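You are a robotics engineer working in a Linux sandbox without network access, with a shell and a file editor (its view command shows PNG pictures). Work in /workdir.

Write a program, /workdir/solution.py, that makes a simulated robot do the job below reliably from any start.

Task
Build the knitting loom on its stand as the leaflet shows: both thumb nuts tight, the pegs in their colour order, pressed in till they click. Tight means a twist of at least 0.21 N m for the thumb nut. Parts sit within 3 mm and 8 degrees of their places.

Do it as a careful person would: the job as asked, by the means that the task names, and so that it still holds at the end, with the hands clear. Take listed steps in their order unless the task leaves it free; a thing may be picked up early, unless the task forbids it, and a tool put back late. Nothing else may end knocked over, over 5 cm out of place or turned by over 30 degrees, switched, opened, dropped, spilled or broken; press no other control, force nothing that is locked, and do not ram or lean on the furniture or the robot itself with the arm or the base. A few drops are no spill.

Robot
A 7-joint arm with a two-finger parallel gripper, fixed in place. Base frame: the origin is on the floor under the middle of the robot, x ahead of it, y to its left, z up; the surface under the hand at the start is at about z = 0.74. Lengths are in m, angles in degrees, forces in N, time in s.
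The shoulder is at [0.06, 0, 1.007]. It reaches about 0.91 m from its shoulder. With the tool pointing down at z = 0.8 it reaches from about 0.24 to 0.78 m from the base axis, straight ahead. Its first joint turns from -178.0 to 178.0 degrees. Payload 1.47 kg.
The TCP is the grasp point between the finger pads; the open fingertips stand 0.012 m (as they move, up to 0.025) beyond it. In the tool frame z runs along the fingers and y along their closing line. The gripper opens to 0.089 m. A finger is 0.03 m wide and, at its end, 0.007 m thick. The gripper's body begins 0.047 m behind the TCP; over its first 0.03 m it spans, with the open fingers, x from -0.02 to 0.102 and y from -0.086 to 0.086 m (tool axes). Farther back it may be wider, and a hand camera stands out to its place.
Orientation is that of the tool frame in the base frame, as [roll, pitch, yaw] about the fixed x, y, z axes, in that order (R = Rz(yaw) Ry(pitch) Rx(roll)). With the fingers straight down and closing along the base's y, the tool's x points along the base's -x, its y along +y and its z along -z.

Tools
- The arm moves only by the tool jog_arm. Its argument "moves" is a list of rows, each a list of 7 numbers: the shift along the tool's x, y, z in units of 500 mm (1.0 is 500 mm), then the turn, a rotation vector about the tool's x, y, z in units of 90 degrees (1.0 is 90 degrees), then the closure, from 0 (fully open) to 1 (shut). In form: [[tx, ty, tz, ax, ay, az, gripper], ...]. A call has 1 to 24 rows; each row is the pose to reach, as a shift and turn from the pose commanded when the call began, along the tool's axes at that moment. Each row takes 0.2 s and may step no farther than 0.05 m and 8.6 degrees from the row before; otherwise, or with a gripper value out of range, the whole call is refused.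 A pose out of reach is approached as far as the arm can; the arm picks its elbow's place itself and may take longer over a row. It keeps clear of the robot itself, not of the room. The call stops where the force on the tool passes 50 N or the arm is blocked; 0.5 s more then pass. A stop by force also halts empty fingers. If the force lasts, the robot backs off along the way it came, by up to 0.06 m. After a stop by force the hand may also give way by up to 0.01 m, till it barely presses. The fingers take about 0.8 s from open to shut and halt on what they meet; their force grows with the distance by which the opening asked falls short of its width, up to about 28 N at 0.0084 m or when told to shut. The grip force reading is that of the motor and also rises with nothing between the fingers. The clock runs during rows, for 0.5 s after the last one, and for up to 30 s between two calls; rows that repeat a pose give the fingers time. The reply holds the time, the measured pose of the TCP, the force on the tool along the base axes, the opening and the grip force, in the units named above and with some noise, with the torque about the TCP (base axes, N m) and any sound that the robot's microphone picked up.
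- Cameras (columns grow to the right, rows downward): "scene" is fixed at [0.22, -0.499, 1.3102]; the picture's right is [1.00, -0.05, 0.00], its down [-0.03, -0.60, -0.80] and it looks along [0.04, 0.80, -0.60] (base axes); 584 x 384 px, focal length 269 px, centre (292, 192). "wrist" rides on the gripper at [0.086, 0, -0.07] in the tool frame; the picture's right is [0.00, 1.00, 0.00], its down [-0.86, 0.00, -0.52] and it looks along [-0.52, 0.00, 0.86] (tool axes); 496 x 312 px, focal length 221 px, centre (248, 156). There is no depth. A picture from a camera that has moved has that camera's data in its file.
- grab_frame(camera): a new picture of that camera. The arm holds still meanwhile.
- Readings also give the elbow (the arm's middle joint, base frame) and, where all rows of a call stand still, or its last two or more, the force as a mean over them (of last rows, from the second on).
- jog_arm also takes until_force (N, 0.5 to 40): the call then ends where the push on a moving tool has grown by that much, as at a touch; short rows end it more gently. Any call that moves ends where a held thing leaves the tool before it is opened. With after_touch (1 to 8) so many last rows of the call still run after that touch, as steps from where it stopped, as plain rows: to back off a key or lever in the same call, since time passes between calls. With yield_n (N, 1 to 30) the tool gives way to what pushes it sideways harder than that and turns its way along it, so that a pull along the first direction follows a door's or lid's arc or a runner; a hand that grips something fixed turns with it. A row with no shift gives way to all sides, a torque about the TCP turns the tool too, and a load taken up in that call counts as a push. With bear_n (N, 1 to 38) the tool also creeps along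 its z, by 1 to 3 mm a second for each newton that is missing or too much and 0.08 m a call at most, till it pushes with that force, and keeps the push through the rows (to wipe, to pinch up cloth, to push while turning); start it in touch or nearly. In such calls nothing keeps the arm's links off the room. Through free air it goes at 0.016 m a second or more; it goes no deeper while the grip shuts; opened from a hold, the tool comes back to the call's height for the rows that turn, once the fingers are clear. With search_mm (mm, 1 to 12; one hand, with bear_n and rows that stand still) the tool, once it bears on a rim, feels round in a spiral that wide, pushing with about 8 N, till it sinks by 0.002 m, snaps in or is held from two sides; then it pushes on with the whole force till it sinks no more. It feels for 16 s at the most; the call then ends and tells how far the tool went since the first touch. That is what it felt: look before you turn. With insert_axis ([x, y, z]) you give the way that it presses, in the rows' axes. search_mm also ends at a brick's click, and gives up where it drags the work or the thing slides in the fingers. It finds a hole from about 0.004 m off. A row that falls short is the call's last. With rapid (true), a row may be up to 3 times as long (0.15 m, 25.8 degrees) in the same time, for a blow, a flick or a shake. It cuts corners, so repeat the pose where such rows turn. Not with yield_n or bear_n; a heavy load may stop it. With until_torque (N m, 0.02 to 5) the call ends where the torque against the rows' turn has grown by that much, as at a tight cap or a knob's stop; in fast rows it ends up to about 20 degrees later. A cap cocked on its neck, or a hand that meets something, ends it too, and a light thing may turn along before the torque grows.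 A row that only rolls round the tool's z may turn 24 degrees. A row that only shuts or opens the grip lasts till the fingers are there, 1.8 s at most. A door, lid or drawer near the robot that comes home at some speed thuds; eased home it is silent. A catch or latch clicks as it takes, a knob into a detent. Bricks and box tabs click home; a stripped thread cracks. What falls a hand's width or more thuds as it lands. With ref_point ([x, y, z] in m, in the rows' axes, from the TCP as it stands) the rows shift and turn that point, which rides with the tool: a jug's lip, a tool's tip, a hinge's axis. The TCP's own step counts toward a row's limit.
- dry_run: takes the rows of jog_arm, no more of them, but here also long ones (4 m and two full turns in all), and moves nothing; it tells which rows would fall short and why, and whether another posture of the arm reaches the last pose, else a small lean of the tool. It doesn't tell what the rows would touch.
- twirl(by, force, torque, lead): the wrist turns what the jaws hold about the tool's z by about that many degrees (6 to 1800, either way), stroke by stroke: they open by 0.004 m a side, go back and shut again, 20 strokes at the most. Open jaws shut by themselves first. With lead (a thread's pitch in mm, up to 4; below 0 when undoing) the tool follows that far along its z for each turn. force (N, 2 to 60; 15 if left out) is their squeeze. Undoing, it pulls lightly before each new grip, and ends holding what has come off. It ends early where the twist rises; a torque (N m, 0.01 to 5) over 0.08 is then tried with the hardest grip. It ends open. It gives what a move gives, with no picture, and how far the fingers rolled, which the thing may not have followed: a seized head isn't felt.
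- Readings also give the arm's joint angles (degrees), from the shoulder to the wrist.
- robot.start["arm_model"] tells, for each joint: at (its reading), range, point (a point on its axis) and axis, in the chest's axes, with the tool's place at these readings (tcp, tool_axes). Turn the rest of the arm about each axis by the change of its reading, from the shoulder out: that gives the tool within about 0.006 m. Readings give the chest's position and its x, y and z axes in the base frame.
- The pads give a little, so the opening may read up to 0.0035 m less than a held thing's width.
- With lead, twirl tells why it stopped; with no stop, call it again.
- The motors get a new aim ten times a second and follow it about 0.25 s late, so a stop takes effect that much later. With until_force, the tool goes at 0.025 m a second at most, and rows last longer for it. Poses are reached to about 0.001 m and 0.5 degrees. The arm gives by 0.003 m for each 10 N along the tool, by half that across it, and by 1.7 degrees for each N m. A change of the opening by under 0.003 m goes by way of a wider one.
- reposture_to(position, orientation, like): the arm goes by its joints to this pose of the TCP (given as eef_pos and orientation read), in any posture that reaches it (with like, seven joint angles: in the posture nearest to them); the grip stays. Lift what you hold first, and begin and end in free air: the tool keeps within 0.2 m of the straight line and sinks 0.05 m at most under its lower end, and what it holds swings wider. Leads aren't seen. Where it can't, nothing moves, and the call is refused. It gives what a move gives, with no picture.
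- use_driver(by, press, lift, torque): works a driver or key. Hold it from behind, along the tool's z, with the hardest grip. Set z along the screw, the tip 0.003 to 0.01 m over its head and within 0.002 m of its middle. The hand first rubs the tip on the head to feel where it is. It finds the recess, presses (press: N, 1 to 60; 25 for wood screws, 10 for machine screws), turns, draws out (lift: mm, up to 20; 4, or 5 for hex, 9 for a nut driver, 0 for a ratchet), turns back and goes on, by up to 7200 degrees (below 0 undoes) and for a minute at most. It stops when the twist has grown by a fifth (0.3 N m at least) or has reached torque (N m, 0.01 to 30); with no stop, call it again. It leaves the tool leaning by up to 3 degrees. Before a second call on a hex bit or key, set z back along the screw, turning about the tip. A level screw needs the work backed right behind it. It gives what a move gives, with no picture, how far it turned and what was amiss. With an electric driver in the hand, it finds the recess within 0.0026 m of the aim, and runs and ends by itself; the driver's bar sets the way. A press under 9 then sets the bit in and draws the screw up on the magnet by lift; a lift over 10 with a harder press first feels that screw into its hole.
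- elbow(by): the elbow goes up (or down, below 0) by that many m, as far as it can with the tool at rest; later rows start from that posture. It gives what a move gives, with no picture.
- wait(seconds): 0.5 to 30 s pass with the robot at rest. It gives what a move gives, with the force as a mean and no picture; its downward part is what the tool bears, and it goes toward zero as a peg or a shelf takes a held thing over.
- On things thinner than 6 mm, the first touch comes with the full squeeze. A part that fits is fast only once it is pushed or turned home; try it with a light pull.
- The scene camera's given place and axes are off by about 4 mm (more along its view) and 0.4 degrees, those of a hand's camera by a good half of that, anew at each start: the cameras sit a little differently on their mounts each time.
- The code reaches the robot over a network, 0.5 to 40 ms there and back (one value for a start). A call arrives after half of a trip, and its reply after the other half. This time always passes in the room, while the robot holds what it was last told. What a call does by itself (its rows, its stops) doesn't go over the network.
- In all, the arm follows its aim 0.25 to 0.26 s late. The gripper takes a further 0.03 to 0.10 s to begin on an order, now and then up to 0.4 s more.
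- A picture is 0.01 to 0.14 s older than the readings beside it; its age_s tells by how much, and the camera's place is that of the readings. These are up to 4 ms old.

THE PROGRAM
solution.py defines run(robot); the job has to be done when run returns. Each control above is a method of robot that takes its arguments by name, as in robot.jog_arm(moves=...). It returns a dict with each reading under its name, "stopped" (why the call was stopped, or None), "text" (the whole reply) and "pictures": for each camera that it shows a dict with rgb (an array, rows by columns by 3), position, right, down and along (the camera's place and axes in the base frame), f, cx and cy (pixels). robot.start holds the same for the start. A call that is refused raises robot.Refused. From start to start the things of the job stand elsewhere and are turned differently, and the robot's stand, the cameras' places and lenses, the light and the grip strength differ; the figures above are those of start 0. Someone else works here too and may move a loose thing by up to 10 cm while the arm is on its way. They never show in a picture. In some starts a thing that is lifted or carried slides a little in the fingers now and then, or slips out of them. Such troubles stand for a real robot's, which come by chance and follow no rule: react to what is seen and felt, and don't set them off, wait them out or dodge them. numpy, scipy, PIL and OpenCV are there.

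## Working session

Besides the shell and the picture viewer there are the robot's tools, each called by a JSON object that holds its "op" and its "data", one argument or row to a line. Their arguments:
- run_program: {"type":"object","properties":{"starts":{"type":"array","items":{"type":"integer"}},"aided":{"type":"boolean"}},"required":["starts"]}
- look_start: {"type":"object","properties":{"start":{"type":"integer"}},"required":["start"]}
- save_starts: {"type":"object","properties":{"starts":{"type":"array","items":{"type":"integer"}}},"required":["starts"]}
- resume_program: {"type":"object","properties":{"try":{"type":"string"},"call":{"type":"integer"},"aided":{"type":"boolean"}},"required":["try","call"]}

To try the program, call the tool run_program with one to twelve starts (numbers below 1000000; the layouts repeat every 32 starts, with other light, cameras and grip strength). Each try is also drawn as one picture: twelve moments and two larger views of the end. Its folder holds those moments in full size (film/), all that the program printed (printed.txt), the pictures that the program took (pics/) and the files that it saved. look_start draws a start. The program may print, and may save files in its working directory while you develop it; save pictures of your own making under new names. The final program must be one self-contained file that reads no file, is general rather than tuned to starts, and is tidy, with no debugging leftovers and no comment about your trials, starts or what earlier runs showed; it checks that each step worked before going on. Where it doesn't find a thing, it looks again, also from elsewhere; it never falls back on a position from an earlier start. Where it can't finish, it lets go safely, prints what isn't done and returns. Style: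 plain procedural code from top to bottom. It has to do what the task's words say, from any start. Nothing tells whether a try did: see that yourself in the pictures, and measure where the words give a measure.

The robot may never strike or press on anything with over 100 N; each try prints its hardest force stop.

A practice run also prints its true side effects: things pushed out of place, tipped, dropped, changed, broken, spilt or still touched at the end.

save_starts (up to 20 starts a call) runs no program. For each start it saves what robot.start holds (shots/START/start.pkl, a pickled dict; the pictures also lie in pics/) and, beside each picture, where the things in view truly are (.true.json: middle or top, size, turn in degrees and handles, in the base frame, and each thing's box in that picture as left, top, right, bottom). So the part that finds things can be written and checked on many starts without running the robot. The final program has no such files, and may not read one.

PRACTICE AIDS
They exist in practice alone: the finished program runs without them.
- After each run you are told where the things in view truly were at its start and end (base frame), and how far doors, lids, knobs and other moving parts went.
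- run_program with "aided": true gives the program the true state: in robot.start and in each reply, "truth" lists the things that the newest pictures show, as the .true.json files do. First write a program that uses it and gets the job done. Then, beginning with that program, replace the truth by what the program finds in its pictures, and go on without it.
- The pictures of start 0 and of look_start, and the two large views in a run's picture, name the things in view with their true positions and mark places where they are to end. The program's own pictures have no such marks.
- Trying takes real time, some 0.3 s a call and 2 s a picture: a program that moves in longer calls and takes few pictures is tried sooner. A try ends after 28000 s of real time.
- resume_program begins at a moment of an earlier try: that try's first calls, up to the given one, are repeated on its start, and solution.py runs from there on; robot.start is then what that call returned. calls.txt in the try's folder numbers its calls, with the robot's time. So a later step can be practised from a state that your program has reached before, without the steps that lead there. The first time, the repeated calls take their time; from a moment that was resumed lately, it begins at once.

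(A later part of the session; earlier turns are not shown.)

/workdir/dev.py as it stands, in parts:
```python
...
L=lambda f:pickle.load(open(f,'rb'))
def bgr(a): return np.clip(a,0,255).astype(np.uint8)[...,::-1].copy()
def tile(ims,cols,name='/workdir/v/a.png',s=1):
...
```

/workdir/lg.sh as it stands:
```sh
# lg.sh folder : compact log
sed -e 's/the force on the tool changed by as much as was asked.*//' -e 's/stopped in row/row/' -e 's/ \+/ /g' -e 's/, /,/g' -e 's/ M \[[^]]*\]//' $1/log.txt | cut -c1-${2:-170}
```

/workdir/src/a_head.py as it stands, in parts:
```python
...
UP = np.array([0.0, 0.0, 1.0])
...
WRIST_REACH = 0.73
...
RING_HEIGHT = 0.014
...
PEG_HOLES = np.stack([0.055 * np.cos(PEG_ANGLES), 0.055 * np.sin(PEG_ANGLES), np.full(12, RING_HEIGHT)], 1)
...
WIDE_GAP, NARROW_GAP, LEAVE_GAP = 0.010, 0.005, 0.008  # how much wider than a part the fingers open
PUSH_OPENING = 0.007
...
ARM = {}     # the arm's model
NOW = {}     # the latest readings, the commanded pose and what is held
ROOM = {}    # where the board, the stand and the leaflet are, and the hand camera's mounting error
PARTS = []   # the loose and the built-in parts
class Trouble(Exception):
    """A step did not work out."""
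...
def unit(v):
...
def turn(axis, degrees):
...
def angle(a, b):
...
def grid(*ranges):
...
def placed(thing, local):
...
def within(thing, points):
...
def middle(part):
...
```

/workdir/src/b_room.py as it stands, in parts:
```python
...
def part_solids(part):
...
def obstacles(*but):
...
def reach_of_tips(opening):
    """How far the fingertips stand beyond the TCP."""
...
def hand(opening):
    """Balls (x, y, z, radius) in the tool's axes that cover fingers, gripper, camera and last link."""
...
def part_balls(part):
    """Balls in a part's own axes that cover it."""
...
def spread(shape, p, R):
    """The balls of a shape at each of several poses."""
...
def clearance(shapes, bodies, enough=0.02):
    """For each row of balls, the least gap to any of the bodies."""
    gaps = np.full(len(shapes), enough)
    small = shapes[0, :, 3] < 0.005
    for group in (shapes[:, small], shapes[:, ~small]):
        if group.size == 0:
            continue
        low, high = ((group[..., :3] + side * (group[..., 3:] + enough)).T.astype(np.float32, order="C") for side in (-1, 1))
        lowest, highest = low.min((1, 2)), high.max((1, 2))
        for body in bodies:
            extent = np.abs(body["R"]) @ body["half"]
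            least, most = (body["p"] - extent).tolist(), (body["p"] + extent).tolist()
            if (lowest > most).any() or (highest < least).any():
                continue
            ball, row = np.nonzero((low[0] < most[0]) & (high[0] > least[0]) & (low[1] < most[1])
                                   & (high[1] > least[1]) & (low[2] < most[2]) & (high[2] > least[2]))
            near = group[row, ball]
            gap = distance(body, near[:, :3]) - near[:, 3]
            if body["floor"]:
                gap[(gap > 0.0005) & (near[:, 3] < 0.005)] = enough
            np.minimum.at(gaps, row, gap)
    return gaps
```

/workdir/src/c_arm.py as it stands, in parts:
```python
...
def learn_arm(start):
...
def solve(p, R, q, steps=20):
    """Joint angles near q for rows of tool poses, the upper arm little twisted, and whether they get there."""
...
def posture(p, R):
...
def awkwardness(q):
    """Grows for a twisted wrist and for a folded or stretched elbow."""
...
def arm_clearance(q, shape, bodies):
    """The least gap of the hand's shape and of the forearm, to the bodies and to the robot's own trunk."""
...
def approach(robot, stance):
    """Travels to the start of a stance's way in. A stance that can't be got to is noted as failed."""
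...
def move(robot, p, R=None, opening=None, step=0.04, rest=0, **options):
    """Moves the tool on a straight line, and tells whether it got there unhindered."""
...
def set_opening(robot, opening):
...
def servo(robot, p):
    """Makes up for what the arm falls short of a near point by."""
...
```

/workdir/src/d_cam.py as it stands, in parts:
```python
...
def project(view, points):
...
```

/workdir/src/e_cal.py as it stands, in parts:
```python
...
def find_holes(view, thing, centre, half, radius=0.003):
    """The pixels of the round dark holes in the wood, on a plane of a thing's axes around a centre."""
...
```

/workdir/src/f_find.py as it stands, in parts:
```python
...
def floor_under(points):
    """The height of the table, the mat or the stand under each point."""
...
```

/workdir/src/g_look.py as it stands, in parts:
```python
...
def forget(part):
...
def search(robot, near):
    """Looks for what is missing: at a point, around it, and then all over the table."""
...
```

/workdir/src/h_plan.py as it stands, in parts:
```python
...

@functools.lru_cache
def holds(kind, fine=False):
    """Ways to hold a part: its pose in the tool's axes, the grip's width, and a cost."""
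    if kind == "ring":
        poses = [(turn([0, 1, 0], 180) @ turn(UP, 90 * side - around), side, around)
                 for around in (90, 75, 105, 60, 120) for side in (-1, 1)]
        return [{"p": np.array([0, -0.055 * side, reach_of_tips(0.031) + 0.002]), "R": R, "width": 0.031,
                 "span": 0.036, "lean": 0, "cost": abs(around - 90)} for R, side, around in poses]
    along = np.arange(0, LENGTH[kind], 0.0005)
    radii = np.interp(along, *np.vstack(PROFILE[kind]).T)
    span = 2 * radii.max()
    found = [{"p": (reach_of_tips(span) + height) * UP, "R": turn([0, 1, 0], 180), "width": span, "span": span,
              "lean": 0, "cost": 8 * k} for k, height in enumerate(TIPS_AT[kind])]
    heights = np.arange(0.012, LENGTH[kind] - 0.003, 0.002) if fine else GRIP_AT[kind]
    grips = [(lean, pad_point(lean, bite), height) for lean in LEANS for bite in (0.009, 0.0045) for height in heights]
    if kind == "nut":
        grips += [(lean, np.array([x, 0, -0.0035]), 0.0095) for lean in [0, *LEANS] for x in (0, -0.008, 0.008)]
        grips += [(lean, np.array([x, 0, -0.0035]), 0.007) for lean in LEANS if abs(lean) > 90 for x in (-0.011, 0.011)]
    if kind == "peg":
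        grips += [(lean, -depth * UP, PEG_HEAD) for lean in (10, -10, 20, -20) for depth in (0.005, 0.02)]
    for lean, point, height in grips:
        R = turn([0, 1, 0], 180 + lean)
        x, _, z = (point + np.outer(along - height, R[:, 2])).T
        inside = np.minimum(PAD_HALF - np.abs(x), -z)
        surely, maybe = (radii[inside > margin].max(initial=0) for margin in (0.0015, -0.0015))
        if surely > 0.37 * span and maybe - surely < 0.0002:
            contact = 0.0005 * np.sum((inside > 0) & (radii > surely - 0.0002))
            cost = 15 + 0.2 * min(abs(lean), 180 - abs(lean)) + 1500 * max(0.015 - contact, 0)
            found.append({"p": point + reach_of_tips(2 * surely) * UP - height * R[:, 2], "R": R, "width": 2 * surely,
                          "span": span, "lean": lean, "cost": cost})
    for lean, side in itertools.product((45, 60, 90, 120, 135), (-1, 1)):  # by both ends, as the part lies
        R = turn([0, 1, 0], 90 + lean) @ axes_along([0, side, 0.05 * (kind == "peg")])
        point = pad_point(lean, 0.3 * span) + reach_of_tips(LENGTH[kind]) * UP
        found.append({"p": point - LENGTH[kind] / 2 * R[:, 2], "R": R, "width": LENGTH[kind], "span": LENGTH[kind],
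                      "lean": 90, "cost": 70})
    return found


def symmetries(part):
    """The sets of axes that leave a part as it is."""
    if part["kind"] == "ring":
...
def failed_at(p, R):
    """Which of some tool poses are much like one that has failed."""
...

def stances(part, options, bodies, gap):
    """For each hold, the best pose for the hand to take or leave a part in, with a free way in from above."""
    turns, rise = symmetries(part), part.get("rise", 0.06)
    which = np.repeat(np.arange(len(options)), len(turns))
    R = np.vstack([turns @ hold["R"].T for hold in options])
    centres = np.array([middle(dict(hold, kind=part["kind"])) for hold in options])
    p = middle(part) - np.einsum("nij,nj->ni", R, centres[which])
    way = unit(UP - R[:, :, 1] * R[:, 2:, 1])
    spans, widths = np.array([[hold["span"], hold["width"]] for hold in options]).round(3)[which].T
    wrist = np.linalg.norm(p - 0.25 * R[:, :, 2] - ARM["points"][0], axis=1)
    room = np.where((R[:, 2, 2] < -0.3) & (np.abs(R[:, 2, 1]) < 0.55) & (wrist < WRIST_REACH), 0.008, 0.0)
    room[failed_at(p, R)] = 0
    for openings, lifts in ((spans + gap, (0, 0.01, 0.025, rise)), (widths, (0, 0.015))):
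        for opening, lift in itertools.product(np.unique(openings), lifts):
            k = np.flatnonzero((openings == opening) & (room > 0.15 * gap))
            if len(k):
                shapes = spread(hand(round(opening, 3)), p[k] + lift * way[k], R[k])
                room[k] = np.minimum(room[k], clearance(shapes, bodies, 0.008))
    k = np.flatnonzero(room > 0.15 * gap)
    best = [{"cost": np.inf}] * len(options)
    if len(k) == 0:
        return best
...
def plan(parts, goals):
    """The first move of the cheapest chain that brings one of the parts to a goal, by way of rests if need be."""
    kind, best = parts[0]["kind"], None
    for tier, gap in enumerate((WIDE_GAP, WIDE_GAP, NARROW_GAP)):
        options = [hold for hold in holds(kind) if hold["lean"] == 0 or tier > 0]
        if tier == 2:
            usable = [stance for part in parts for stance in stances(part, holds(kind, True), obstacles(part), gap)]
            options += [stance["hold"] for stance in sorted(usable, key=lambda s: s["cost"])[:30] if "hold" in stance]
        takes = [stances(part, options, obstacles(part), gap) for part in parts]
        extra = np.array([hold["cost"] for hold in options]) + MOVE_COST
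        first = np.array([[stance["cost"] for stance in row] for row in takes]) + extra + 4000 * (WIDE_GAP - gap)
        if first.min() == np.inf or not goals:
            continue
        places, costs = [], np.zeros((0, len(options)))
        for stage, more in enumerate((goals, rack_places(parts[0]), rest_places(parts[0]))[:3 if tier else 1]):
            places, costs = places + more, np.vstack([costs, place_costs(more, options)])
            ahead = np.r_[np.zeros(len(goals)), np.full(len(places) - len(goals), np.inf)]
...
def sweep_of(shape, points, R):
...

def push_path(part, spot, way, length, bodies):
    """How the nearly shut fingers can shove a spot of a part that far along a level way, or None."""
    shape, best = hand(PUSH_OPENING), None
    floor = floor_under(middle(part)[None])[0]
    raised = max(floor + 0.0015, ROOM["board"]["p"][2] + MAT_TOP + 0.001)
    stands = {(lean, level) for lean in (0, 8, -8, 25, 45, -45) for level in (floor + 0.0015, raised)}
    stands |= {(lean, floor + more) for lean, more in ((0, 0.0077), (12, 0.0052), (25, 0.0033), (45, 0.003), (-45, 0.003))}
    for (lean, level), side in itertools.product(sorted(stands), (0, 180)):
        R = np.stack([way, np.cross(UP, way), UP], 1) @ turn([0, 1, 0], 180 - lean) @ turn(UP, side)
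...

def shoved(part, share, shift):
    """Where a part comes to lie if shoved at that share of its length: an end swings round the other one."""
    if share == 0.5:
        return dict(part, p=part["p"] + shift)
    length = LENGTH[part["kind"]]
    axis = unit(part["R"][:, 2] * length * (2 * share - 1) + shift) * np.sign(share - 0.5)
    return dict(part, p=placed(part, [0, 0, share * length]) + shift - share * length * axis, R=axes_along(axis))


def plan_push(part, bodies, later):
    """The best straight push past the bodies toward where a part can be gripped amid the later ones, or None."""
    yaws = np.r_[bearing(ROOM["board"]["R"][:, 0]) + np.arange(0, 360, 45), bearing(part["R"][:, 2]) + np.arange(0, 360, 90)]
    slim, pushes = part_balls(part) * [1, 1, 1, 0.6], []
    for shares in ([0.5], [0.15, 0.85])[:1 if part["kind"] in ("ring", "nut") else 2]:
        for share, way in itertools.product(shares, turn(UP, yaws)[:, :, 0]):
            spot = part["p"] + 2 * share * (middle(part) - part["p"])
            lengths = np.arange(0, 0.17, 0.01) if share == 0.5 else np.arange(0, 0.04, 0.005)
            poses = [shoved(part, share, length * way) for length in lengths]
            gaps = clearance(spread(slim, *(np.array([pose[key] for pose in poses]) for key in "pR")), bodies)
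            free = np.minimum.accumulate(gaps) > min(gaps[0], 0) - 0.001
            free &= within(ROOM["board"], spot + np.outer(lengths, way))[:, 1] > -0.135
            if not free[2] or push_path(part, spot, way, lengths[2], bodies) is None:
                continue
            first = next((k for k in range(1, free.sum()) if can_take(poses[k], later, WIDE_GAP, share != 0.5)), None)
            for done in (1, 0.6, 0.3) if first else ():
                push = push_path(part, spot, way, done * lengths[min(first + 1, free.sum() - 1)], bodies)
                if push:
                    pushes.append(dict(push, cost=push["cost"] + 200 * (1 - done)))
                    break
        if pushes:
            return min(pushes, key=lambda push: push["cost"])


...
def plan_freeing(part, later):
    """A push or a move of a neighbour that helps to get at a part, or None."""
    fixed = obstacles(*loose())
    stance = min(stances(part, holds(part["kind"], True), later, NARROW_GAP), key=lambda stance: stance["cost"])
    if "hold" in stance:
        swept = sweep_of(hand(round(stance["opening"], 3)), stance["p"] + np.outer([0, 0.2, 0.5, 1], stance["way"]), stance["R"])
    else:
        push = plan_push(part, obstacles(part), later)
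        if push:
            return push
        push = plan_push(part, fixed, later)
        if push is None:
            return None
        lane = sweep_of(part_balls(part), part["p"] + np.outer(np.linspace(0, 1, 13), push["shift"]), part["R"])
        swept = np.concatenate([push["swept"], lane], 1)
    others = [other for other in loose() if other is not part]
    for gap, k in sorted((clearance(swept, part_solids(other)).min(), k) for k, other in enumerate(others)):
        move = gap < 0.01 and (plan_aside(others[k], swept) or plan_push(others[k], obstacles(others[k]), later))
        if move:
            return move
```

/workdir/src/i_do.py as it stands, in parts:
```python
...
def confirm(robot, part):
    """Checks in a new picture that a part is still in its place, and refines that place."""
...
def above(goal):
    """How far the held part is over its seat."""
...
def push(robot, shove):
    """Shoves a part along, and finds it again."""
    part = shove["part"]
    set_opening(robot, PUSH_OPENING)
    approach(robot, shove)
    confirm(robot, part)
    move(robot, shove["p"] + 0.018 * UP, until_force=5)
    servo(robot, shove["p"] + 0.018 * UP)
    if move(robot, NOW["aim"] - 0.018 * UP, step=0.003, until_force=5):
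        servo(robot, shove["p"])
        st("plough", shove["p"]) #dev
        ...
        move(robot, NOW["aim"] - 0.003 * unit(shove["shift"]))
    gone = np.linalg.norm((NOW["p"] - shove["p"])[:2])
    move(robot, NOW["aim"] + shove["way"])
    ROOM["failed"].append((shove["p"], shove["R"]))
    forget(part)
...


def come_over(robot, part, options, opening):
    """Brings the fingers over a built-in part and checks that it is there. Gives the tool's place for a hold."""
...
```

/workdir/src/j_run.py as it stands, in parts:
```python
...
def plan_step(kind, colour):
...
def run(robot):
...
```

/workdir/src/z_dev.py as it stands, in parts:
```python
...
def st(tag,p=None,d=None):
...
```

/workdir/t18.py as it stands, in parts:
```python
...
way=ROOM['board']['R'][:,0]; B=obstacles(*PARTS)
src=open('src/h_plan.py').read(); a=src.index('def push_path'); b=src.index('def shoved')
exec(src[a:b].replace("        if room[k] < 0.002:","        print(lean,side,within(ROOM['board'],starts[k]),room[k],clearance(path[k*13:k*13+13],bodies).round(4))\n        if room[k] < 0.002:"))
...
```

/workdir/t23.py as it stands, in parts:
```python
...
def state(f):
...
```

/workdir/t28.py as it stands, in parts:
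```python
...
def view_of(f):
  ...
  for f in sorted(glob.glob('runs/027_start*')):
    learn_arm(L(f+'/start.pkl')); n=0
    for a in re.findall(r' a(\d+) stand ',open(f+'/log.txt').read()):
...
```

```bash
cd /workdir && python3 - <<'EOF'
import re
def sub(f,a,b,n=1):
    s=open(f).read(); assert s.count(a)>=1,(f,a); 
    if n==1: assert s.count(a)==1,(f,a,s.count(a))
    open(f,'w').write(s.replace(a,b))
H='src/h_plan.py'
s=open(H).read()
i=s.index('def push_path('); j=s.index('def shoved(')
new='''@functools.lru_cache
def push_styles():
    """Groups of ways to push along x, the best first: the fingers' opening, the tool's axes and their costs.

    Fingers that stand a little apart guide a round end between them; shut ones get into more corners."""
    tilts = np.vstack([[0, 0], grid([8, 15, 22, 30, 38, 45, 60, 75], np.arange(0, 360, 45))])
    axes = np.vstack([turn(turn(UP, toward)[:, 1], tilt) @ turn([0, 1, 0], 180) @ turn(UP, np.arange(0, 360, 45))
                      for tilt, toward in tilts])
    tilt, facing = angle(axes[:, :, 2], -UP), np.degrees(np.arccos(np.abs(axes[:, 0]).max(1).clip(0, 1)))
    costs = 0.4 * tilt + 0.8 * facing
    grooved = (np.abs(axes[:, 1, 1]) > 0.999) & (tilt < 35)
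    groups = np.array_split([k for k in np.argsort(costs) if facing[k] < 46], 12)
    return [(PUSH_OPENING, axes[grooved], costs[grooved])] + [(0.0, axes[k], costs[k] + 15) for k in groups]


def first_touch(shapes, way, shape):
    """How far each row of balls can go along a way before it meets a shape."""
    along = shape[:, :3] @ way - shapes[..., :3] @ way[:, None]
    across = sum((shape[:, :3] @ side - shapes[..., :3] @ side[:, None]) ** 2 for side in (UP, np.cross(UP, way)))
    overlap = (shape[:, 3] + shapes[..., 3:]) ** 2 - across
    return np.where(overlap > 0, along - np.sqrt(np.abs(overlap)), 1.0).min((1, 2))


def push_path(part, spot, way, length, bodies):
    """The best way for the fingers to shove a spot of a part that far along a level way, or None."""
    frame, floor = np.stack([way, np.cross(UP, way), UP], 1), floor_under(middle(part)[None])[0]
    offsets = grid([0], np.arange(-0.009, 0.01, 0.0015), (0.0015, 0.0035, 0.0055, 0.0077, 0.010))
    skin = sweep_of(part_balls(part), part["p"][None], part["R"])[0] + [0, 0, 0, 0.0025]
    stops = np.vstack([[[0, 0], [1, 0]], grid([0, 1], [1, 0.5, 0.2]), grid(np.arange(1, 9) / 9, [0])])
    for opening, axes, costs in push_styles():
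        shape, small = hand(opening), hand(opening)[:, 3] < 0.005
        R, offset = np.repeat(frame @ axes, len(offsets), 0), np.tile(offsets, (len(axes), 1))
        p = spot + offset @ frame.T - reach_of_tips(opening) * R[:, :, 2]
        p[:, 2] = floor + offset[:, 2] - (R[:, 2] @ shape[small, :3].T - shape[small, 3]).min(1)
        p += np.outer(first_touch(spread(shape[small], p, R), way, skin), way)
        slack = first_touch(spread(hand(0.0)[small], p, R), way, skin - [0, 0, 0, 0.006])
        shift, entry = np.outer(length + slack - 0.003, way), -0.07 * R[:, :, 2]
        room = np.where((slack < 0.025) & in_reach(p, R) & ~failed_at(p, R), 0.006, 0)
        for pushed, lifted in stops:
            k = np.flatnonzero(room >= 0.002)
            shapes = spread(shape, (p + pushed * shift + lifted * entry)[k], R[k])
            room[k] = np.minimum(room[k], clearance(shapes, bodies + part_solids(part) * int(pushed == 0), 0.006))
        costs = np.repeat(costs, len(offsets)) + 5000 * (offset[:, 2] - room) + 500 * np.abs(offset[:, 1])
        k = np.where(room < 0.002, np.inf, costs).reshape(len(axes), -1).argmin(1) + len(offsets) * np.arange(len(axes))
        k = k[room[k] >= 0.002]
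        if len(k) == 0:
            continue
        q, fine = posture(p[k] + entry[k], R[k])
        for end in (p[k], p[k] + shift[k]):
            there, reached = solve(end, R[k], q, 10)
            fine &= reached & (np.abs(there - q).max(1) < 60) & (arm_clearance(there, shape[-8:], bodies) > 0.008)
        costs = np.where(fine, costs[k] + 0.3 * awkwardness(q) + 600 * length, np.inf)
        if fine.any():
            best = k[costs.argmin()]
            return {"cost": costs.min(), "part": part, "opening": opening, "p": p[best], "R": R[best],
                    "q": q[costs.argmin()], "way": entry[best], "shift": shift[best],
                    "swept": sweep_of(shape, p[best] + stops @ [shift[best], entry[best]], R[best])}


'''
open(H,'w').write(s[:i]+new+s[j:])
sub(H,'''def stances(part, options, bodies, gap):
    """For each hold, the best pose for the hand to take or leave a part in, with a free way in from above."""
    turns, rise = symmetries(part), part.get("rise", 0.06)
''','''def in_reach(p, R):
    return np.linalg.norm(p - 0.25 * R[:, :, 2] - ARM["points"][0], axis=1) < WRIST_REACH


def stances(part, options, bodies, gap, slide=False):
    """For each hold, the best pose for the hand to take or leave a part in, with a free way in.

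    That way comes from above, or it slides in along the fingers, as under the ring."""
    turns, rise = symmetries(part), 0.09 if slide else part.get("rise", 0.06)
''')
sub(H,'''    wrist = np.linalg.norm(p - 0.25 * R[:, :, 2] - ARM["points"][0], axis=1)
    room = np.where((R[:, 2, 2] < -0.3) & (np.abs(R[:, 2, 1]) < 0.55) & (wrist < WRIST_REACH), 0.008, 0.0)
    room[failed_at(p, R)] = 0
    for openings, lifts in ((spans + gap, (0, 0.01, 0.025, rise)), (widths, (0, 0.015))):
''','''    steep = (R[:, 2, 2] < (-0.12 if slide else -0.3)) & (np.abs(R[:, 2, 1]) < 0.55)
    room = np.where(steep & in_reach(p, R) & ~failed_at(p, R), 0.008, 0.0)
    if slide:
        way = unit(0.15 * way - R[:, :, 2])
        for lift in (0.015, 0.03, 0.05, 0.07):
            drawn_out = sweep_of(part_balls(part) * [1, 1, 1, 0.8], part["p"] + lift * way, part["R"])
            room[clearance(drawn_out, bodies) < 0] = 0
    for openings, lifts in ((spans + gap, (0, 0.01, 0.025, *[0.05] * slide, rise)), (widths, (0, 0.015))):
''')
sub(H,'''    for tier, gap in enumerate((WIDE_GAP, WIDE_GAP, NARROW_GAP)):
        options = [hold for hold in holds(kind) if hold["lean"] == 0 or tier > 0]
        if tier == 2:
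            usable = [stance for part in parts for stance in stances(part, holds(kind, True), obstacles(part), gap)]
''','''    for tier, gap in enumerate((WIDE_GAP, WIDE_GAP, NARROW_GAP, NARROW_GAP)):
        options, slide = [hold for hold in holds(kind) if hold["lean"] == 0 or tier > 0], tier == 3
        if gap == NARROW_GAP:
            usable = sum((stances(part, holds(kind, True), obstacles(part), gap, slide) for part in parts), [])
''')
sub(H,"takes = [stances(part, options, obstacles(part), gap) for part in parts]","takes = [stances(part, options, obstacles(part), gap, slide) for part in parts]")
sub(H,'''        lane = sweep_of(part_balls(part), part["p"] + np.outer(np.linspace(0, 1, 13), push["shift"]), part["R"])
''','''        shares = np.linspace(0, 1, len(push["swept"]))
        lane = sweep_of(part_balls(part), part["p"] + np.outer(shares, push["shift"]), part["R"])
''')
sub(H,'''                    pushes.append(dict(push, cost=push["cost"] + 200 * (1 - done)))
''','''                    push["after"] = shoved(part, share, done * lengths[min(first + 1, free.sum() - 1)] * way) #dev
                    pushes.append(dict(push, cost=push["cost"] + 200 * (1 - done)))
''')
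B='src/b_room.py'
sub(B,"    small = shapes[0, :, 3] < 0.005\n","    small = (shapes[..., 3] < 0.005).all(0)\n")
I='src/i_do.py'
sub(I,'''    set_opening(robot, PUSH_OPENING)
    approach(robot, shove)
    confirm(robot, part)
    move(robot, shove["p"] + 0.018 * UP, until_force=5)
    servo(robot, shove["p"] + 0.018 * UP)
    if move(robot, NOW["aim"] - 0.018 * UP, step=0.003, until_force=5):
''','''    set_opening(robot, shove["opening"])
    approach(robot, shove)
    confirm(robot, part)
    move(robot, shove["p"] + 0.3 * shove["way"], until_force=5)
    servo(robot, shove["p"] + 0.3 * shove["way"])
    if move(robot, NOW["aim"] - 0.3 * shove["way"], step=0.003, until_force=5):
''')
sub(I,'''    gone = np.linalg.norm((NOW["p"] - shove["p"])[:2])
    move(robot, NOW["aim"] + shove["way"])
''','''    gone = np.linalg.solve(np.column_stack([unit(shove["shift"]), shove["way"], np.cross(shove["shift"], shove["way"])]),
                           NOW["p"] - shove["p"])[0]
    move(robot, NOW["aim"] + shove["way"])
''')
EOF
sed -n '/^def push(/,/^def come_over/p' src/i_do.py
export OMP_NUM_THREADS=1; (timeout 550 python3 t38.py runs/036_start195/s0592.pkl AaBC > o1.txt 2>&1 &); timeout 550 python3 t38.py runs/036_start195/s0592.pkl DEFG > o2.txt 2>&1; cat o1.txt o2.txt
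```

```text
def push(robot, shove):
    """Shoves a part along, and finds it again."""
    part = shove["part"]
    set_opening(robot, shove["opening"])
    approach(robot, shove)
    confirm(robot, part)
    move(robot, shove["p"] + 0.3 * shove["way"], until_force=5)
    servo(robot, shove["p"] + 0.3 * shove["way"])
    if move(robot, NOW["aim"] - 0.3 * shove["way"], step=0.003, until_force=5):
        servo(robot, shove["p"])
        st("plough", shove["p"]) #dev
        move(robot, NOW["aim"] + shove["shift"], step=0.004, until_force=7)
        st("pushed", shove["p"] + shove["shift"]) #dev
        move(robot, NOW["aim"] - 0.003 * unit(shove["shift"]))
    gone = np.linalg.solve(np.column_stack([unit(shove["shift"]), shove["way"], np.cross(shove["shift"], shove["way"])]),
                           NOW["p"] - shove["p"])[0]
    move(robot, NOW["aim"] + shove["way"])
    ROOM["failed"].append((shove["p"], shove["R"]))
    forget(part)
    search(robot, middle(part) + gone * unit(shove["shift"]))
    if gone < 0.005:
        raise Trouble(f"a {part['kind']} can't be pushed")


def come_over(robot, part, options, opening):
A L-0.03 az93 push(-0,-33) fwd0 side22 roll0 take90:412 56s
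A L-0.03 az-91 push(-0,-44) fwd0 side22 roll0 take45:206 58s
A L0 az93 push(-0,-63) fwd0 side22 roll0 take90:409 61s
A L0 az-91 push(-1,-74) fwd0 side22 roll0 take45:204 58s
A L0.03 az93 push(0,44) fwd0 side-22 roll0 take90:427 55s
A L0.03 az-91 push(0,43) fwd0 side-22 roll0 take90:417 65s
a R-0.03 az89 push(-1,-55) fwd-0 side-45 roll1 take-135:385 56s
a R-0.03 az-87 push(-0,-70) fwd-0 side-45 roll1 take-45:218 70s
```

```bash
cd /workdir && pkill -f t38.py; python3 - <<'EOF'
I='src/i_do.py'
s=open(I).read()
i=s.index('def push('); j=s.index('def come_over(')
s=s[:i]+'''def push(robot, shove):
    """Shoves a part along, and finds it again."""
    part, way, gone = shove["part"], unit(shove["shift"]), 0.0
    set_opening(robot, shove["opening"])
    approach(robot, shove)
    confirm(robot, part)
    move(robot, shove["p"] + 0.3 * shove["way"], until_force=5)
    servo(robot, shove["p"] + 0.3 * shove["way"])
    if move(robot, NOW["aim"] - 0.3 * shove["way"], step=0.003, until_force=5):
        servo(robot, shove["p"])
        st("plough", shove["p"]) #dev
        move(robot, NOW["aim"] + shove["shift"], step=0.004, until_force=7)
        st("pushed", shove["p"] + shove["shift"]) #dev
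        gone = (NOW["p"] - shove["p"]) @ way
        move(robot, NOW["aim"] - 0.003 * way)
    move(robot, NOW["aim"] + shove["way"])
    ROOM["failed"].append((shove["p"], shove["R"]))
    forget(part)
    search(robot, middle(part) + gone * way)
    if gone < 0.005:
        raise Trouble(f"a {part['kind']} can't be pushed")


'''+s[j:]
open(I,'w').write(s)
EOF
cat > t39.py <<'EOF'
from t38 import *
import cProfile,pstats
state('runs/036_start195/s0592.pkl'); ROOM['failed']=[]
cProfile.run("m=plan_step('peg','yellow')",'prof')
pstats.Stats('prof').sort_stats('cumtime').print_stats(16)
print(m and (m['shift']@ROOM['board']['R'],m['R'][:,2]@ROOM['board']['R'],m['R'][:,1]@ROOM['board']['R'],m['cost']))
print([len(g[1]) for g in push_styles()])
EOF
OMP_NUM_THREADS=1 python3 t39.py | tail -22 | cut -c1-150
```

```text
   ncalls  tottime  percall  cumtime  percall filename:lineno(function)
        1    0.000    0.000   55.366   55.366 {built-in method builtins.exec}
        1    0.000    0.000   55.366   55.366 <string>:1(<module>)
        1    0.000    0.000   55.366   55.366 /workdir/src/j_run.py:25(plan_step)
        1    0.000    0.000   53.359   53.359 /workdir/src/h_plan.py:342(plan_freeing)
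        1    0.002    0.002   52.948   52.948 /workdir/src/h_plan.py:310(plan_push)
       10    0.647    0.065   49.101    4.910 /workdir/src/h_plan.py:265(push_path)
     1140    9.554    0.008   30.694    0.027 /workdir/src/b_room.py:111(clearance)
      124   10.035    0.081   17.662    0.142 /workdir/src/h_plan.py:257(first_touch)
    13892   10.146    0.001   14.358    0.001 /workdir/src/b_room.py:13(distance)
      126    0.841    0.007    8.729    0.069 {built-in method builtins.sum}
      372    6.442    0.017    6.442    0.017 /workdir/src/h_plan.py:260(<genexpr>)
       31    0.137    0.004    6.015    0.194 /workdir/src/h_plan.py:69(stances)
     1262    4.961    0.004    5.036    0.004 /workdir/src/b_room.py:105(spread)
    13904    4.187    0.000    4.212    0.000 /workdir/src/a_head.py:125(within)
        8    0.000    0.000    3.795    0.474 /workdir/src/h_plan.py:324(<genexpr>)
        5    0.000    0.000    3.795    0.759 {built-in method builtins.next}


(array([-0.0015,  0.0446,  0.    ]), array([-0.6153, -0.0203, -0.788 ]), array([-0.033 ,  0.9995,  0.    ]), np.float64(75.06004363175411))
[18, 40, 40, 40, 40, 39, 39, 39, 39, 39, 39, 39, 39]
```

```bash
cd /workdir && cat > sub.py <<'EOF'
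def sub(f,a,b,n=1):
    f='/workdir/src/'+[x for x in __import__('os').listdir('/workdir/src') if x.startswith(f+'_')][0]
    s=open(f).read(); assert s.count(a)==n,(f,a,s.count(a))
    open(f,'w').write(s.replace(a,b))
EOF
python3 - <<'EOF'
from sub import sub
sub('h','''        shape, small = hand(opening), hand(opening)[:, 3] < 0.005
''','''        shape = hand(opening)
        tips = shape[:, 2] > reach_of_tips(opening) - 0.0125
''')
sub('h','''(R[:, 2] @ shape[small, :3].T - shape[small, 3]).min(1)
        p += np.outer(first_touch(spread(shape[small], p, R), way, skin), way)
        slack = first_touch(spread(hand(0.0)[small], p, R), way, skin - [0, 0, 0, 0.006])
''','''(R[:, 2] @ shape[tips, :3].T - shape[tips, 3]).min(1)
        p += np.outer(first_touch(spread(shape[tips], p, R), way, skin), way)
        slack = first_touch(spread(hand(0.0)[tips], p, R), way, skin - [0, 0, 0, 0.006])
''')
sub('h','''        for pushed, lifted in stops:
            k = np.flatnonzero(room >= 0.002)
            shapes = spread(shape, (p + pushed * shift + lifted * entry)[k], R[k])
''','''        for stride, (pushed, lifted) in [*zip((7, 7), stops), *zip(itertools.repeat(1), stops)]:
            k = np.flatnonzero(room >= 0.002)
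            shapes = spread(shape[::-stride], (p + pushed * shift + lifted * entry)[k], R[k])
''')
EOF
OMP_NUM_THREADS=1 python3 t39.py | tail -19 | cut -c1-150
```

```text
        1    0.000    0.000   24.053   24.053 <string>:1(<module>)
        1    0.000    0.000   24.053   24.053 /workdir/src/j_run.py:25(plan_step)
        1    0.000    0.000   22.054   22.054 /workdir/src/h_plan.py:343(plan_freeing)
        1    0.002    0.002   21.601   21.601 /workdir/src/h_plan.py:311(plan_push)
       10    0.344    0.034   18.283    1.828 /workdir/src/h_plan.py:265(push_path)
     1264    4.280    0.003   12.441    0.010 /workdir/src/b_room.py:111(clearance)
      124    4.495    0.036    7.858    0.063 /workdir/src/h_plan.py:257(first_touch)
       31    0.123    0.004    5.512    0.178 /workdir/src/h_plan.py:69(stances)
    16099    3.909    0.000    5.211    0.000 /workdir/src/b_room.py:13(distance)
      126    0.379    0.003    4.597    0.036 {built-in method builtins.sum}
        5    0.000    0.000    3.262    0.652 {built-in method builtins.next}
        8    0.000    0.000    3.262    0.408 /workdir/src/h_plan.py:325(<genexpr>)
       24    0.001    0.000    3.262    0.136 /workdir/src/h_plan.py:203(can_take)
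      372    2.786    0.007    2.786    0.007 /workdir/src/h_plan.py:260(<genexpr>)
     1386    2.063    0.001    2.145    0.002 /workdir/src/b_room.py:105(spread)


(array([-0.0015,  0.0446,  0.    ]), array([-0.6153, -0.0203, -0.788 ]), array([-0.033 ,  0.9995,  0.    ]), np.float64(75.06004363175411))
[18, 40, 40, 40, 40, 39, 39, 39, 39, 39, 39, 39, 39]
```

```bash
cd /workdir && export OMP_NUM_THREADS=1; (timeout 3000 python3 t38.py runs/036_start195/s0592.pkl aBCFG > o1.txt 2>&1 &); (timeout 3000 python3 t38.py runs/036_start195/s0592.pkl DE > o2.txt 2>&1 &); sleep 3; sh lg.sh runs/036_start219 170 | awk '{split($2,a,"c"); if (a[2]>=670) print}' | head -100
```

```text
1330s c672 a96 search 0 2 17
1330s c672 a96 MOVE ypeg(-0.220,-0.051,0.016 t89 az99) lean -60 w 14 open 24 -> ypeg(0.278,-0.075,0.035 t0 az0) rest 203 real 1970
1340s c676 a97 confirm ypeg(-0.220,-0.051,0.016 t89 az99) [0.64 0.6 0. ] 0.56 0.90 0.93
1348s c682 a97 at [-0.4 0.3 0.4] F [-0.2,1.0,-0.3] w 24.1
1349s c683 a97 shut [-0.4 0.7 0.4] F [0.1,0.0,0.3] w 13.8
1358s c688 a98 held (0.86 0.89 0.79) [0.37 0.02 0.35] 0.42
1361s c690 a98 over [-0.1 0.1 -0.3] F [0.1,-0.6,-0.9] w 13.8
1363s c691 a98 down [-0. 0.5 -4.3] d=1.4 F [-0.1,0.2,-1.7] w 13.8 row 7: 
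1365s c692 a98 again d=6.2 F [-0.4,-0.9,0.3] w 13.8
1365s c692 a98 feel [ -0. 0.4 -10.5] d=7.6 F [-0.4,-0.9,0.3] w 13.8
1367s c693 a98 lower [0.8 0.9 0.2] d=0.2 F [-0.9,0.1,2.6] w 13.8
1368s c694 a98 open F [0.4,0.1,0.4] w 21.6
1369s c695 a98 MOVE ypeg(0.278,-0.075,0.035 t0 az0) lean 0 w 14 open 24 -> ypeg(0.015,0.104,0.109 t0 az10) built 84 real 2010
1376s c700 a99 confirm ypeg(0.278,-0.075,0.035 t0 az0) [0.37 0.1 0. ] 0.00 0.95 0.91
1380s c702 a99 at [-0.1 -0.3 0.6] F [0.3,0.0,-0.5] w 23.6
1381s c703 a99 shut [-0.1 -0.3 0.6] F [0.3,0.2,-0.1] w 13.7
1388s c708 a100 held (0.90 0.93 0.85) [ 1.59 -0.43 0.02] 1.38
1388s c708 a100 hover stand 1.91 0.98 0.34
1388s c708 a100 ring 1 [ 5.1 3.06 -0.03] -0.16
1392s c710 a100 over [ 0.1 -0. -0.1] F [-0.4,-0.3,0.2] w 13.7
1394s c711 a100 down [-0.6 0.1 -1.9] d=-1.1 F [-0.9,-0.2,0.7] w 13.7 row 8: 
1396s c712 a100 again d=0.0 F [0.1,-0.8,1.3] w 13.7 row 5: 
1413s c713 a100 feel [-2.1 -0.1 -5.6] d=2.6 F [0.9,1.0,5.5] w 13.4 the tool went since the first touch: [-0.0018,-0.0005,-0.0036]
1414s c714 a100 again d=0.2 F [-0.2,0.9,0.8] w 13.4 row 5: 
1422s c715 a100 feel [ -3.8 -4.7 -11.3] d=8.3 F [0.2,0.5,0.9] w 13.4 the tool went since the first touch: [-0.0011,-0.0033,-0.0053] row 3: it sank and bears again,or is h
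1425s c716 a100 press d=-3.2 F [-1.2,3.2,5.2] w 13.4
1426s c717 a100 more F [0.0,2.6,5.1] w 13.4
1431s c720 a100 TROUBLE the peg doesn't take hold in its hole
1436s c725 a101 held (0.34 0.43 0.83) [-8.08 0.75 0.52] 5.08
1440s c728 a101 over [-0. -0.2 -0.7] F [0.3,-0.2,0.1] w 13.4
1443s c729 a101 down [ -0.8 -1.4 -11.6] d=8.6 F [-0.3,0.4,-0.3] w 13.4
1445s c730 a101 lower [-0.7 -0.2 -3. ] d=-3.0 F [-0.4,-0.2,-0.2] w 13.4
1446s c731 a101 open F [-0.8,0.2,0.4] w 21.9
1447s c732 a101 MOVE ypeg(0.182,-0.075,0.035 t0 az0) lean 0 w 14 open 24 -> ypeg(0.017,0.109,0.109 t0 az10) built 80 real 2183
1451s c736 a102 confirm ypeg(0.182,-0.075,0.035 t0 az0) [2.02 1.33 0. ] 0.00 0.69 0.92
1456s c739 a102 at [ 0. 0.1 -0.2] F [-0.1,0.1,-0.8] w 23.6
1457s c740 a102 shut [0.3 0.2 0. ] F [0.0,0.3,0.2] w 13.9
1464s c746 a103 held (0.67 0.79 0.69) [ 2.54 -0.42 3.98] 0.79
1464s c746 a103 hover stand 1.79 0.97 0.30
1464s c746 a103 ring 1 [-0.35 -0.47 0.01] 0.04
1468s c748 a103 over [ 0.1 -0.1 0.6] F [-0.4,-0.9,0.3] w 13.9
1470s c749 a103 down [ -0.1 0.4 -11.5] d=8.5 F [0.5,0.8,-0.3] w 13.9
1473s c750 a103 press d=-0.7 F [0.0,-0.6,6.1] w 13.9
1474s c751 a103 more F [-1.1,-0.4,10.8] w 13.9
1479s c754 a103 TROUBLE the peg doesn't take hold in its hole
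1484s c758 a104 held (0.50 0.69 0.80) [-0.07 0.66 5.02] 3.66
1486s c759 a104 over [ 0.4 -0.4 -0.1] F [-0.1,0.4,1.1] w 13.9
1489s c760 a104 down [ 0.8 -0.1 -10.3] d=7.3 F [-0.4,-0.4,0.7] w 13.9
1491s c761 a104 lower [ 0.8 -0.2 -0.6] d=-0.6 F [0.6,-0.1,0.7] w 13.9 row 6: 
1492s c762 a104 open F [0.6,-0.1,-0.6] w 21.6
1494s c763 a104 MOVE ypeg(0.278,-0.075,0.035 t0 az0) lean 0 w 14 open 24 -> ypeg(0.017,0.109,0.109 t0 az10) built 80 real 2255
1497s c767 a105 confirm ypeg(0.278,-0.075,0.035 t0 az0) [2.29 0.74 0. ] 0.00 0.73 0.90
1502s c769 a105 at [ 0. -0.5 -0.1] F [-0.8,0.1,-0.3] w 23.7
1503s c770 a105 shut [ 0. -0.5 -0.1] F [0.1,0.3,0.0] w 14.1
1510s c775 a106 held (0.51 0.73 0.80) [2.24 0.71 5.78] 1.97
1510s c775 a106 hover stand 1.62 0.98 0.34
1510s c775 a106 ring 1 [-4.62 -2.65 -0.01] -0.03
1516s c780 a106 over [0.1 0.2 0.3] F [-1.4,0.1,0.6] w 14.1
1519s c781 a106 down [ 0.4 -0.5 -10.1] d=7.1 F [-0.4,0.8,0.0] w 14.1
1521s c782 a106 press d=-0.5 F [-1.3,-1.2,9.3] w 14.1
1523s c783 a106 more F [-1.6,-1.1,11.9] w 14.1
1528s c786 a106 TROUBLE the peg doesn't take hold in its hole
1533s c791 a107 held (0.50 0.66 0.78) [0.21 0.74 5.13] 2.57
1539s c796 a107 over [0.7 0.2 0.6] F [-0.3,-0.1,0.5] w 14.1
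1542s c797 a107 down [ 0.9 -0.4 -10.8] d=7.8 F [0.4,0.3,0.2] w 14.1
1543s c798 a107 lower [ 0.9 -0.3 -0. ] d=-0.0 F [0.6,0.6,0.9] w 14.1 row 6: 
1544s c799 a107 open F [0.5,-0.4,0.5] w 21.5
1546s c800 a107 MOVE ypeg(0.182,-0.075,0.035 t0 az0) lean 0 w 14 open 24 -> ypeg(0.016,0.104,0.109 t0 az10) built 80 real 2326
1549s c804 a108 confirm ypeg(0.182,-0.075,0.035 t0 az0) [2.02 0.78 0. ] 0.00 0.72 0.93
1556s c810 a108 at [0.2 0.6 0.9] F [-0.4,0.1,1.0] w 23.6
1558s c811 a108 shut [0.2 0.6 0.8] F [-0.3,-0.1,-0.8] w 13.4
1564s c816 a109 held (0.74 0.87 0.69) [3.19 0.27 3.19] 0.95
1564s c816 a109 hover stand 1.42 0.98 0.34
1564s c816 a109 ring 1 [-0.02 -0.02 0. ] -0.00
1569s c821 a109 over [-0.3 0.1 0.3] F [0.1,-0.3,-0.1] w 13.4
1572s c822 a109 down [ 0.4 -0.3 -10.2] d=7.2 F [-0.1,-0.3,0.0] w 13.4
1575s c823 a109 press d=-0.5 F [-1.1,-0.1,9.4] w 13.2
1576s c824 a109 more F [-1.4,0.0,11.7] w 13.2
1581s c827 a109 TROUBLE the peg doesn't take hold in its hole
1587s c831 a110 held (0.51 0.72 0.74) [0.22 0.31 5.21] 3.33
1590s c833 a110 over [-0.2 0.4 -0.1] F [0.0,-0.3,-0.6] w 13.2
1593s c834 a110 down [ 0.6 -1.6 -11.3] d=8.3 F [0.0,-0.5,-1.1] w 13.2
1595s c835 a110 lower [ 0.3 -1.6 -0.2] d=-0.2 F [0.2,0.4,-0.4] w 13.2 row 5: 
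1596s c836 a110 open F [-1.0,0.7,0.9] w 22.4
1597s c837 a110 MOVE ypeg(0.278,-0.075,0.035 t0 az0) lean 0 w 14 open 24 -> ypeg(0.016,0.103,0.109 t0 az10) built 80 real 2401
1601s c841 a111 confirm ypeg(0.278,-0.075,0.035 t0 az0) [ 2.07 -1.26 0. ] 0.00 0.72 0.89
1606s c844 a111 at [ 0.1 -0.1 0.2] F [-0.7,1.1,0.4] w 23.9
1607s c845 a111 shut [ 0.2 -0.1 0.3] F [0.5,-0.7,0.5] w 13.5
1614s c850 a112 held (0.75 0.89 0.69) [2.86 0.07 3.37] 1.44
1614s c850 a112 hover stand 0.81 0.98 0.34
1614s c850 a112 ring 1 [ 4.93 2.36 -0.03] -0.16
1617s c851 a112 over [-0.3 -0.3 0.5] F [-0.5,0.1,0.6] w 13.5
1620s c852 a112 down [ -0.3 -0.1 -10.4] d=7.4 F [-0.5,-0.2,0.5] w 13.5
1622s c853 a112 press d=-0.4 F [0.0,0.1,8.8] w 13.5
1624s c854 a112 more F [-1.5,-1.1,10.4] w 13.5
1629s c857 a112 TROUBLE the peg doesn't take hold in its hole
1636s c862 a113 held (0.55 0.69 0.78) [-0.74 -0.35 5.21] 3.37
1641s c866 a113 over [-0. -0.5 -0.4] F [-0.2,0.4,-1.0] w 13.5
1643s c867 a113 down [ -0.8 0.2 -11.4] d=8.4 F [0.3,0.8,-0.6] w 13.5
1645s c868 a113 lower [-0.5 0.3 -0.1] d=-0.1 F [-0.6,-0.4,0.9] w 13.5 row 3: 
```

```bash
cd /workdir && cat > t40.py <<'EOF'
from t28 import *
f='runs/036_start219'; learn_arm(L(f+'/start.pkl')); ims=[]
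for a in (100,101,102,103,105,106,109,112):
    v=view_of(f'{f}/a{a}.pkl'); d=L(f'{f}/a{a}.pkl'); ring=[p for p in PARTS if p['kind']=='ring'][0]
    im=cv2.resize(bgr(v['rgb']),None,fx=2,fy=2,interpolation=cv2.INTER_CUBIC)
    if NOW['held']:
        for px in find_holes(v,ring,[0,0,RING_HEIGHT],.075): cv2.circle(im,((px+.5)*2).astype(int).tolist(),9,(0,0,255),1)
        for px in project(v,placed(ring,PEG_HOLES)): cv2.circle(im,((px+.5)*2).astype(int).tolist(),2,(0,255,0),1)
    im=im[150:560,290:700].copy(); cv2.putText(im,str(a),(4,16),0,.6,(0,0,255),2); ims.append(im)
    for t in d['truth']:
        c=np.array(t['centre'])
        if 'yellow' in t['name'] and 'peg' in t['name'] and np.linalg.norm(c-NOW['p'])<.09 and (abs(c[2]-.849)>.003): print(a,within(ROOM['board'],c),t['tilt'], within(NOW,c), NOW['held'] and middle(dict(NOW['held'],kind='peg')))
        if 'ring' in t['name']: print('  ring',(middle(ring)-c)*1000)
tile(ims,4,s=.8)
EOF
OMP_NUM_THREADS=1 python3 t40.py
```

```text
  ring [ 0.1833 -0.4394 -0.2065]
100 [0.0142 0.1035 0.1641] 1 [ 0.0009 -0.0002  0.0195] [-0.      0.      0.0181]
  ring [ 5.281   3.6238 -0.2334]
101 [ 0.1762 -0.0852  0.1031] 50 [-0.0122 -0.      0.0105] [-0.      0.      0.0181]
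  ring [ 5.281   3.6238 -0.2334]
102 [ 0.1776 -0.0823  0.0281] 86 [-0.0089 -0.0003  0.085 ] None
  ring [ 5.281   3.6238 -0.2334]
103 [0.0276 0.1057 0.1571] 86 [-0.0114 -0.0008  0.025 ] [-0.0003  0.      0.0175]
  ring [ 4.9316  3.1495 -0.2245]
105 [ 0.2702 -0.0816  0.0281] 87 [-0.0098 -0.001   0.085 ] None
  ring [ 4.9316  3.1495 -0.2245]
106 [0.0071 0.112  0.1571] 87 [-0.0104 -0.0009  0.0254] [0.     0.     0.0174]
  ring [ 0.3109  0.5005 -0.2302]
109 [0.0262 0.1014 0.1561] 86 [-0.0114  0.0009  0.0263] [-0.0003  0.      0.0183]
  ring [ 0.2933  0.4815 -0.23  ]
112 [0.0269 0.1021 0.1571] 86 [-0.0117  0.0012  0.0258] [-0.0002  0.      0.0178]
```

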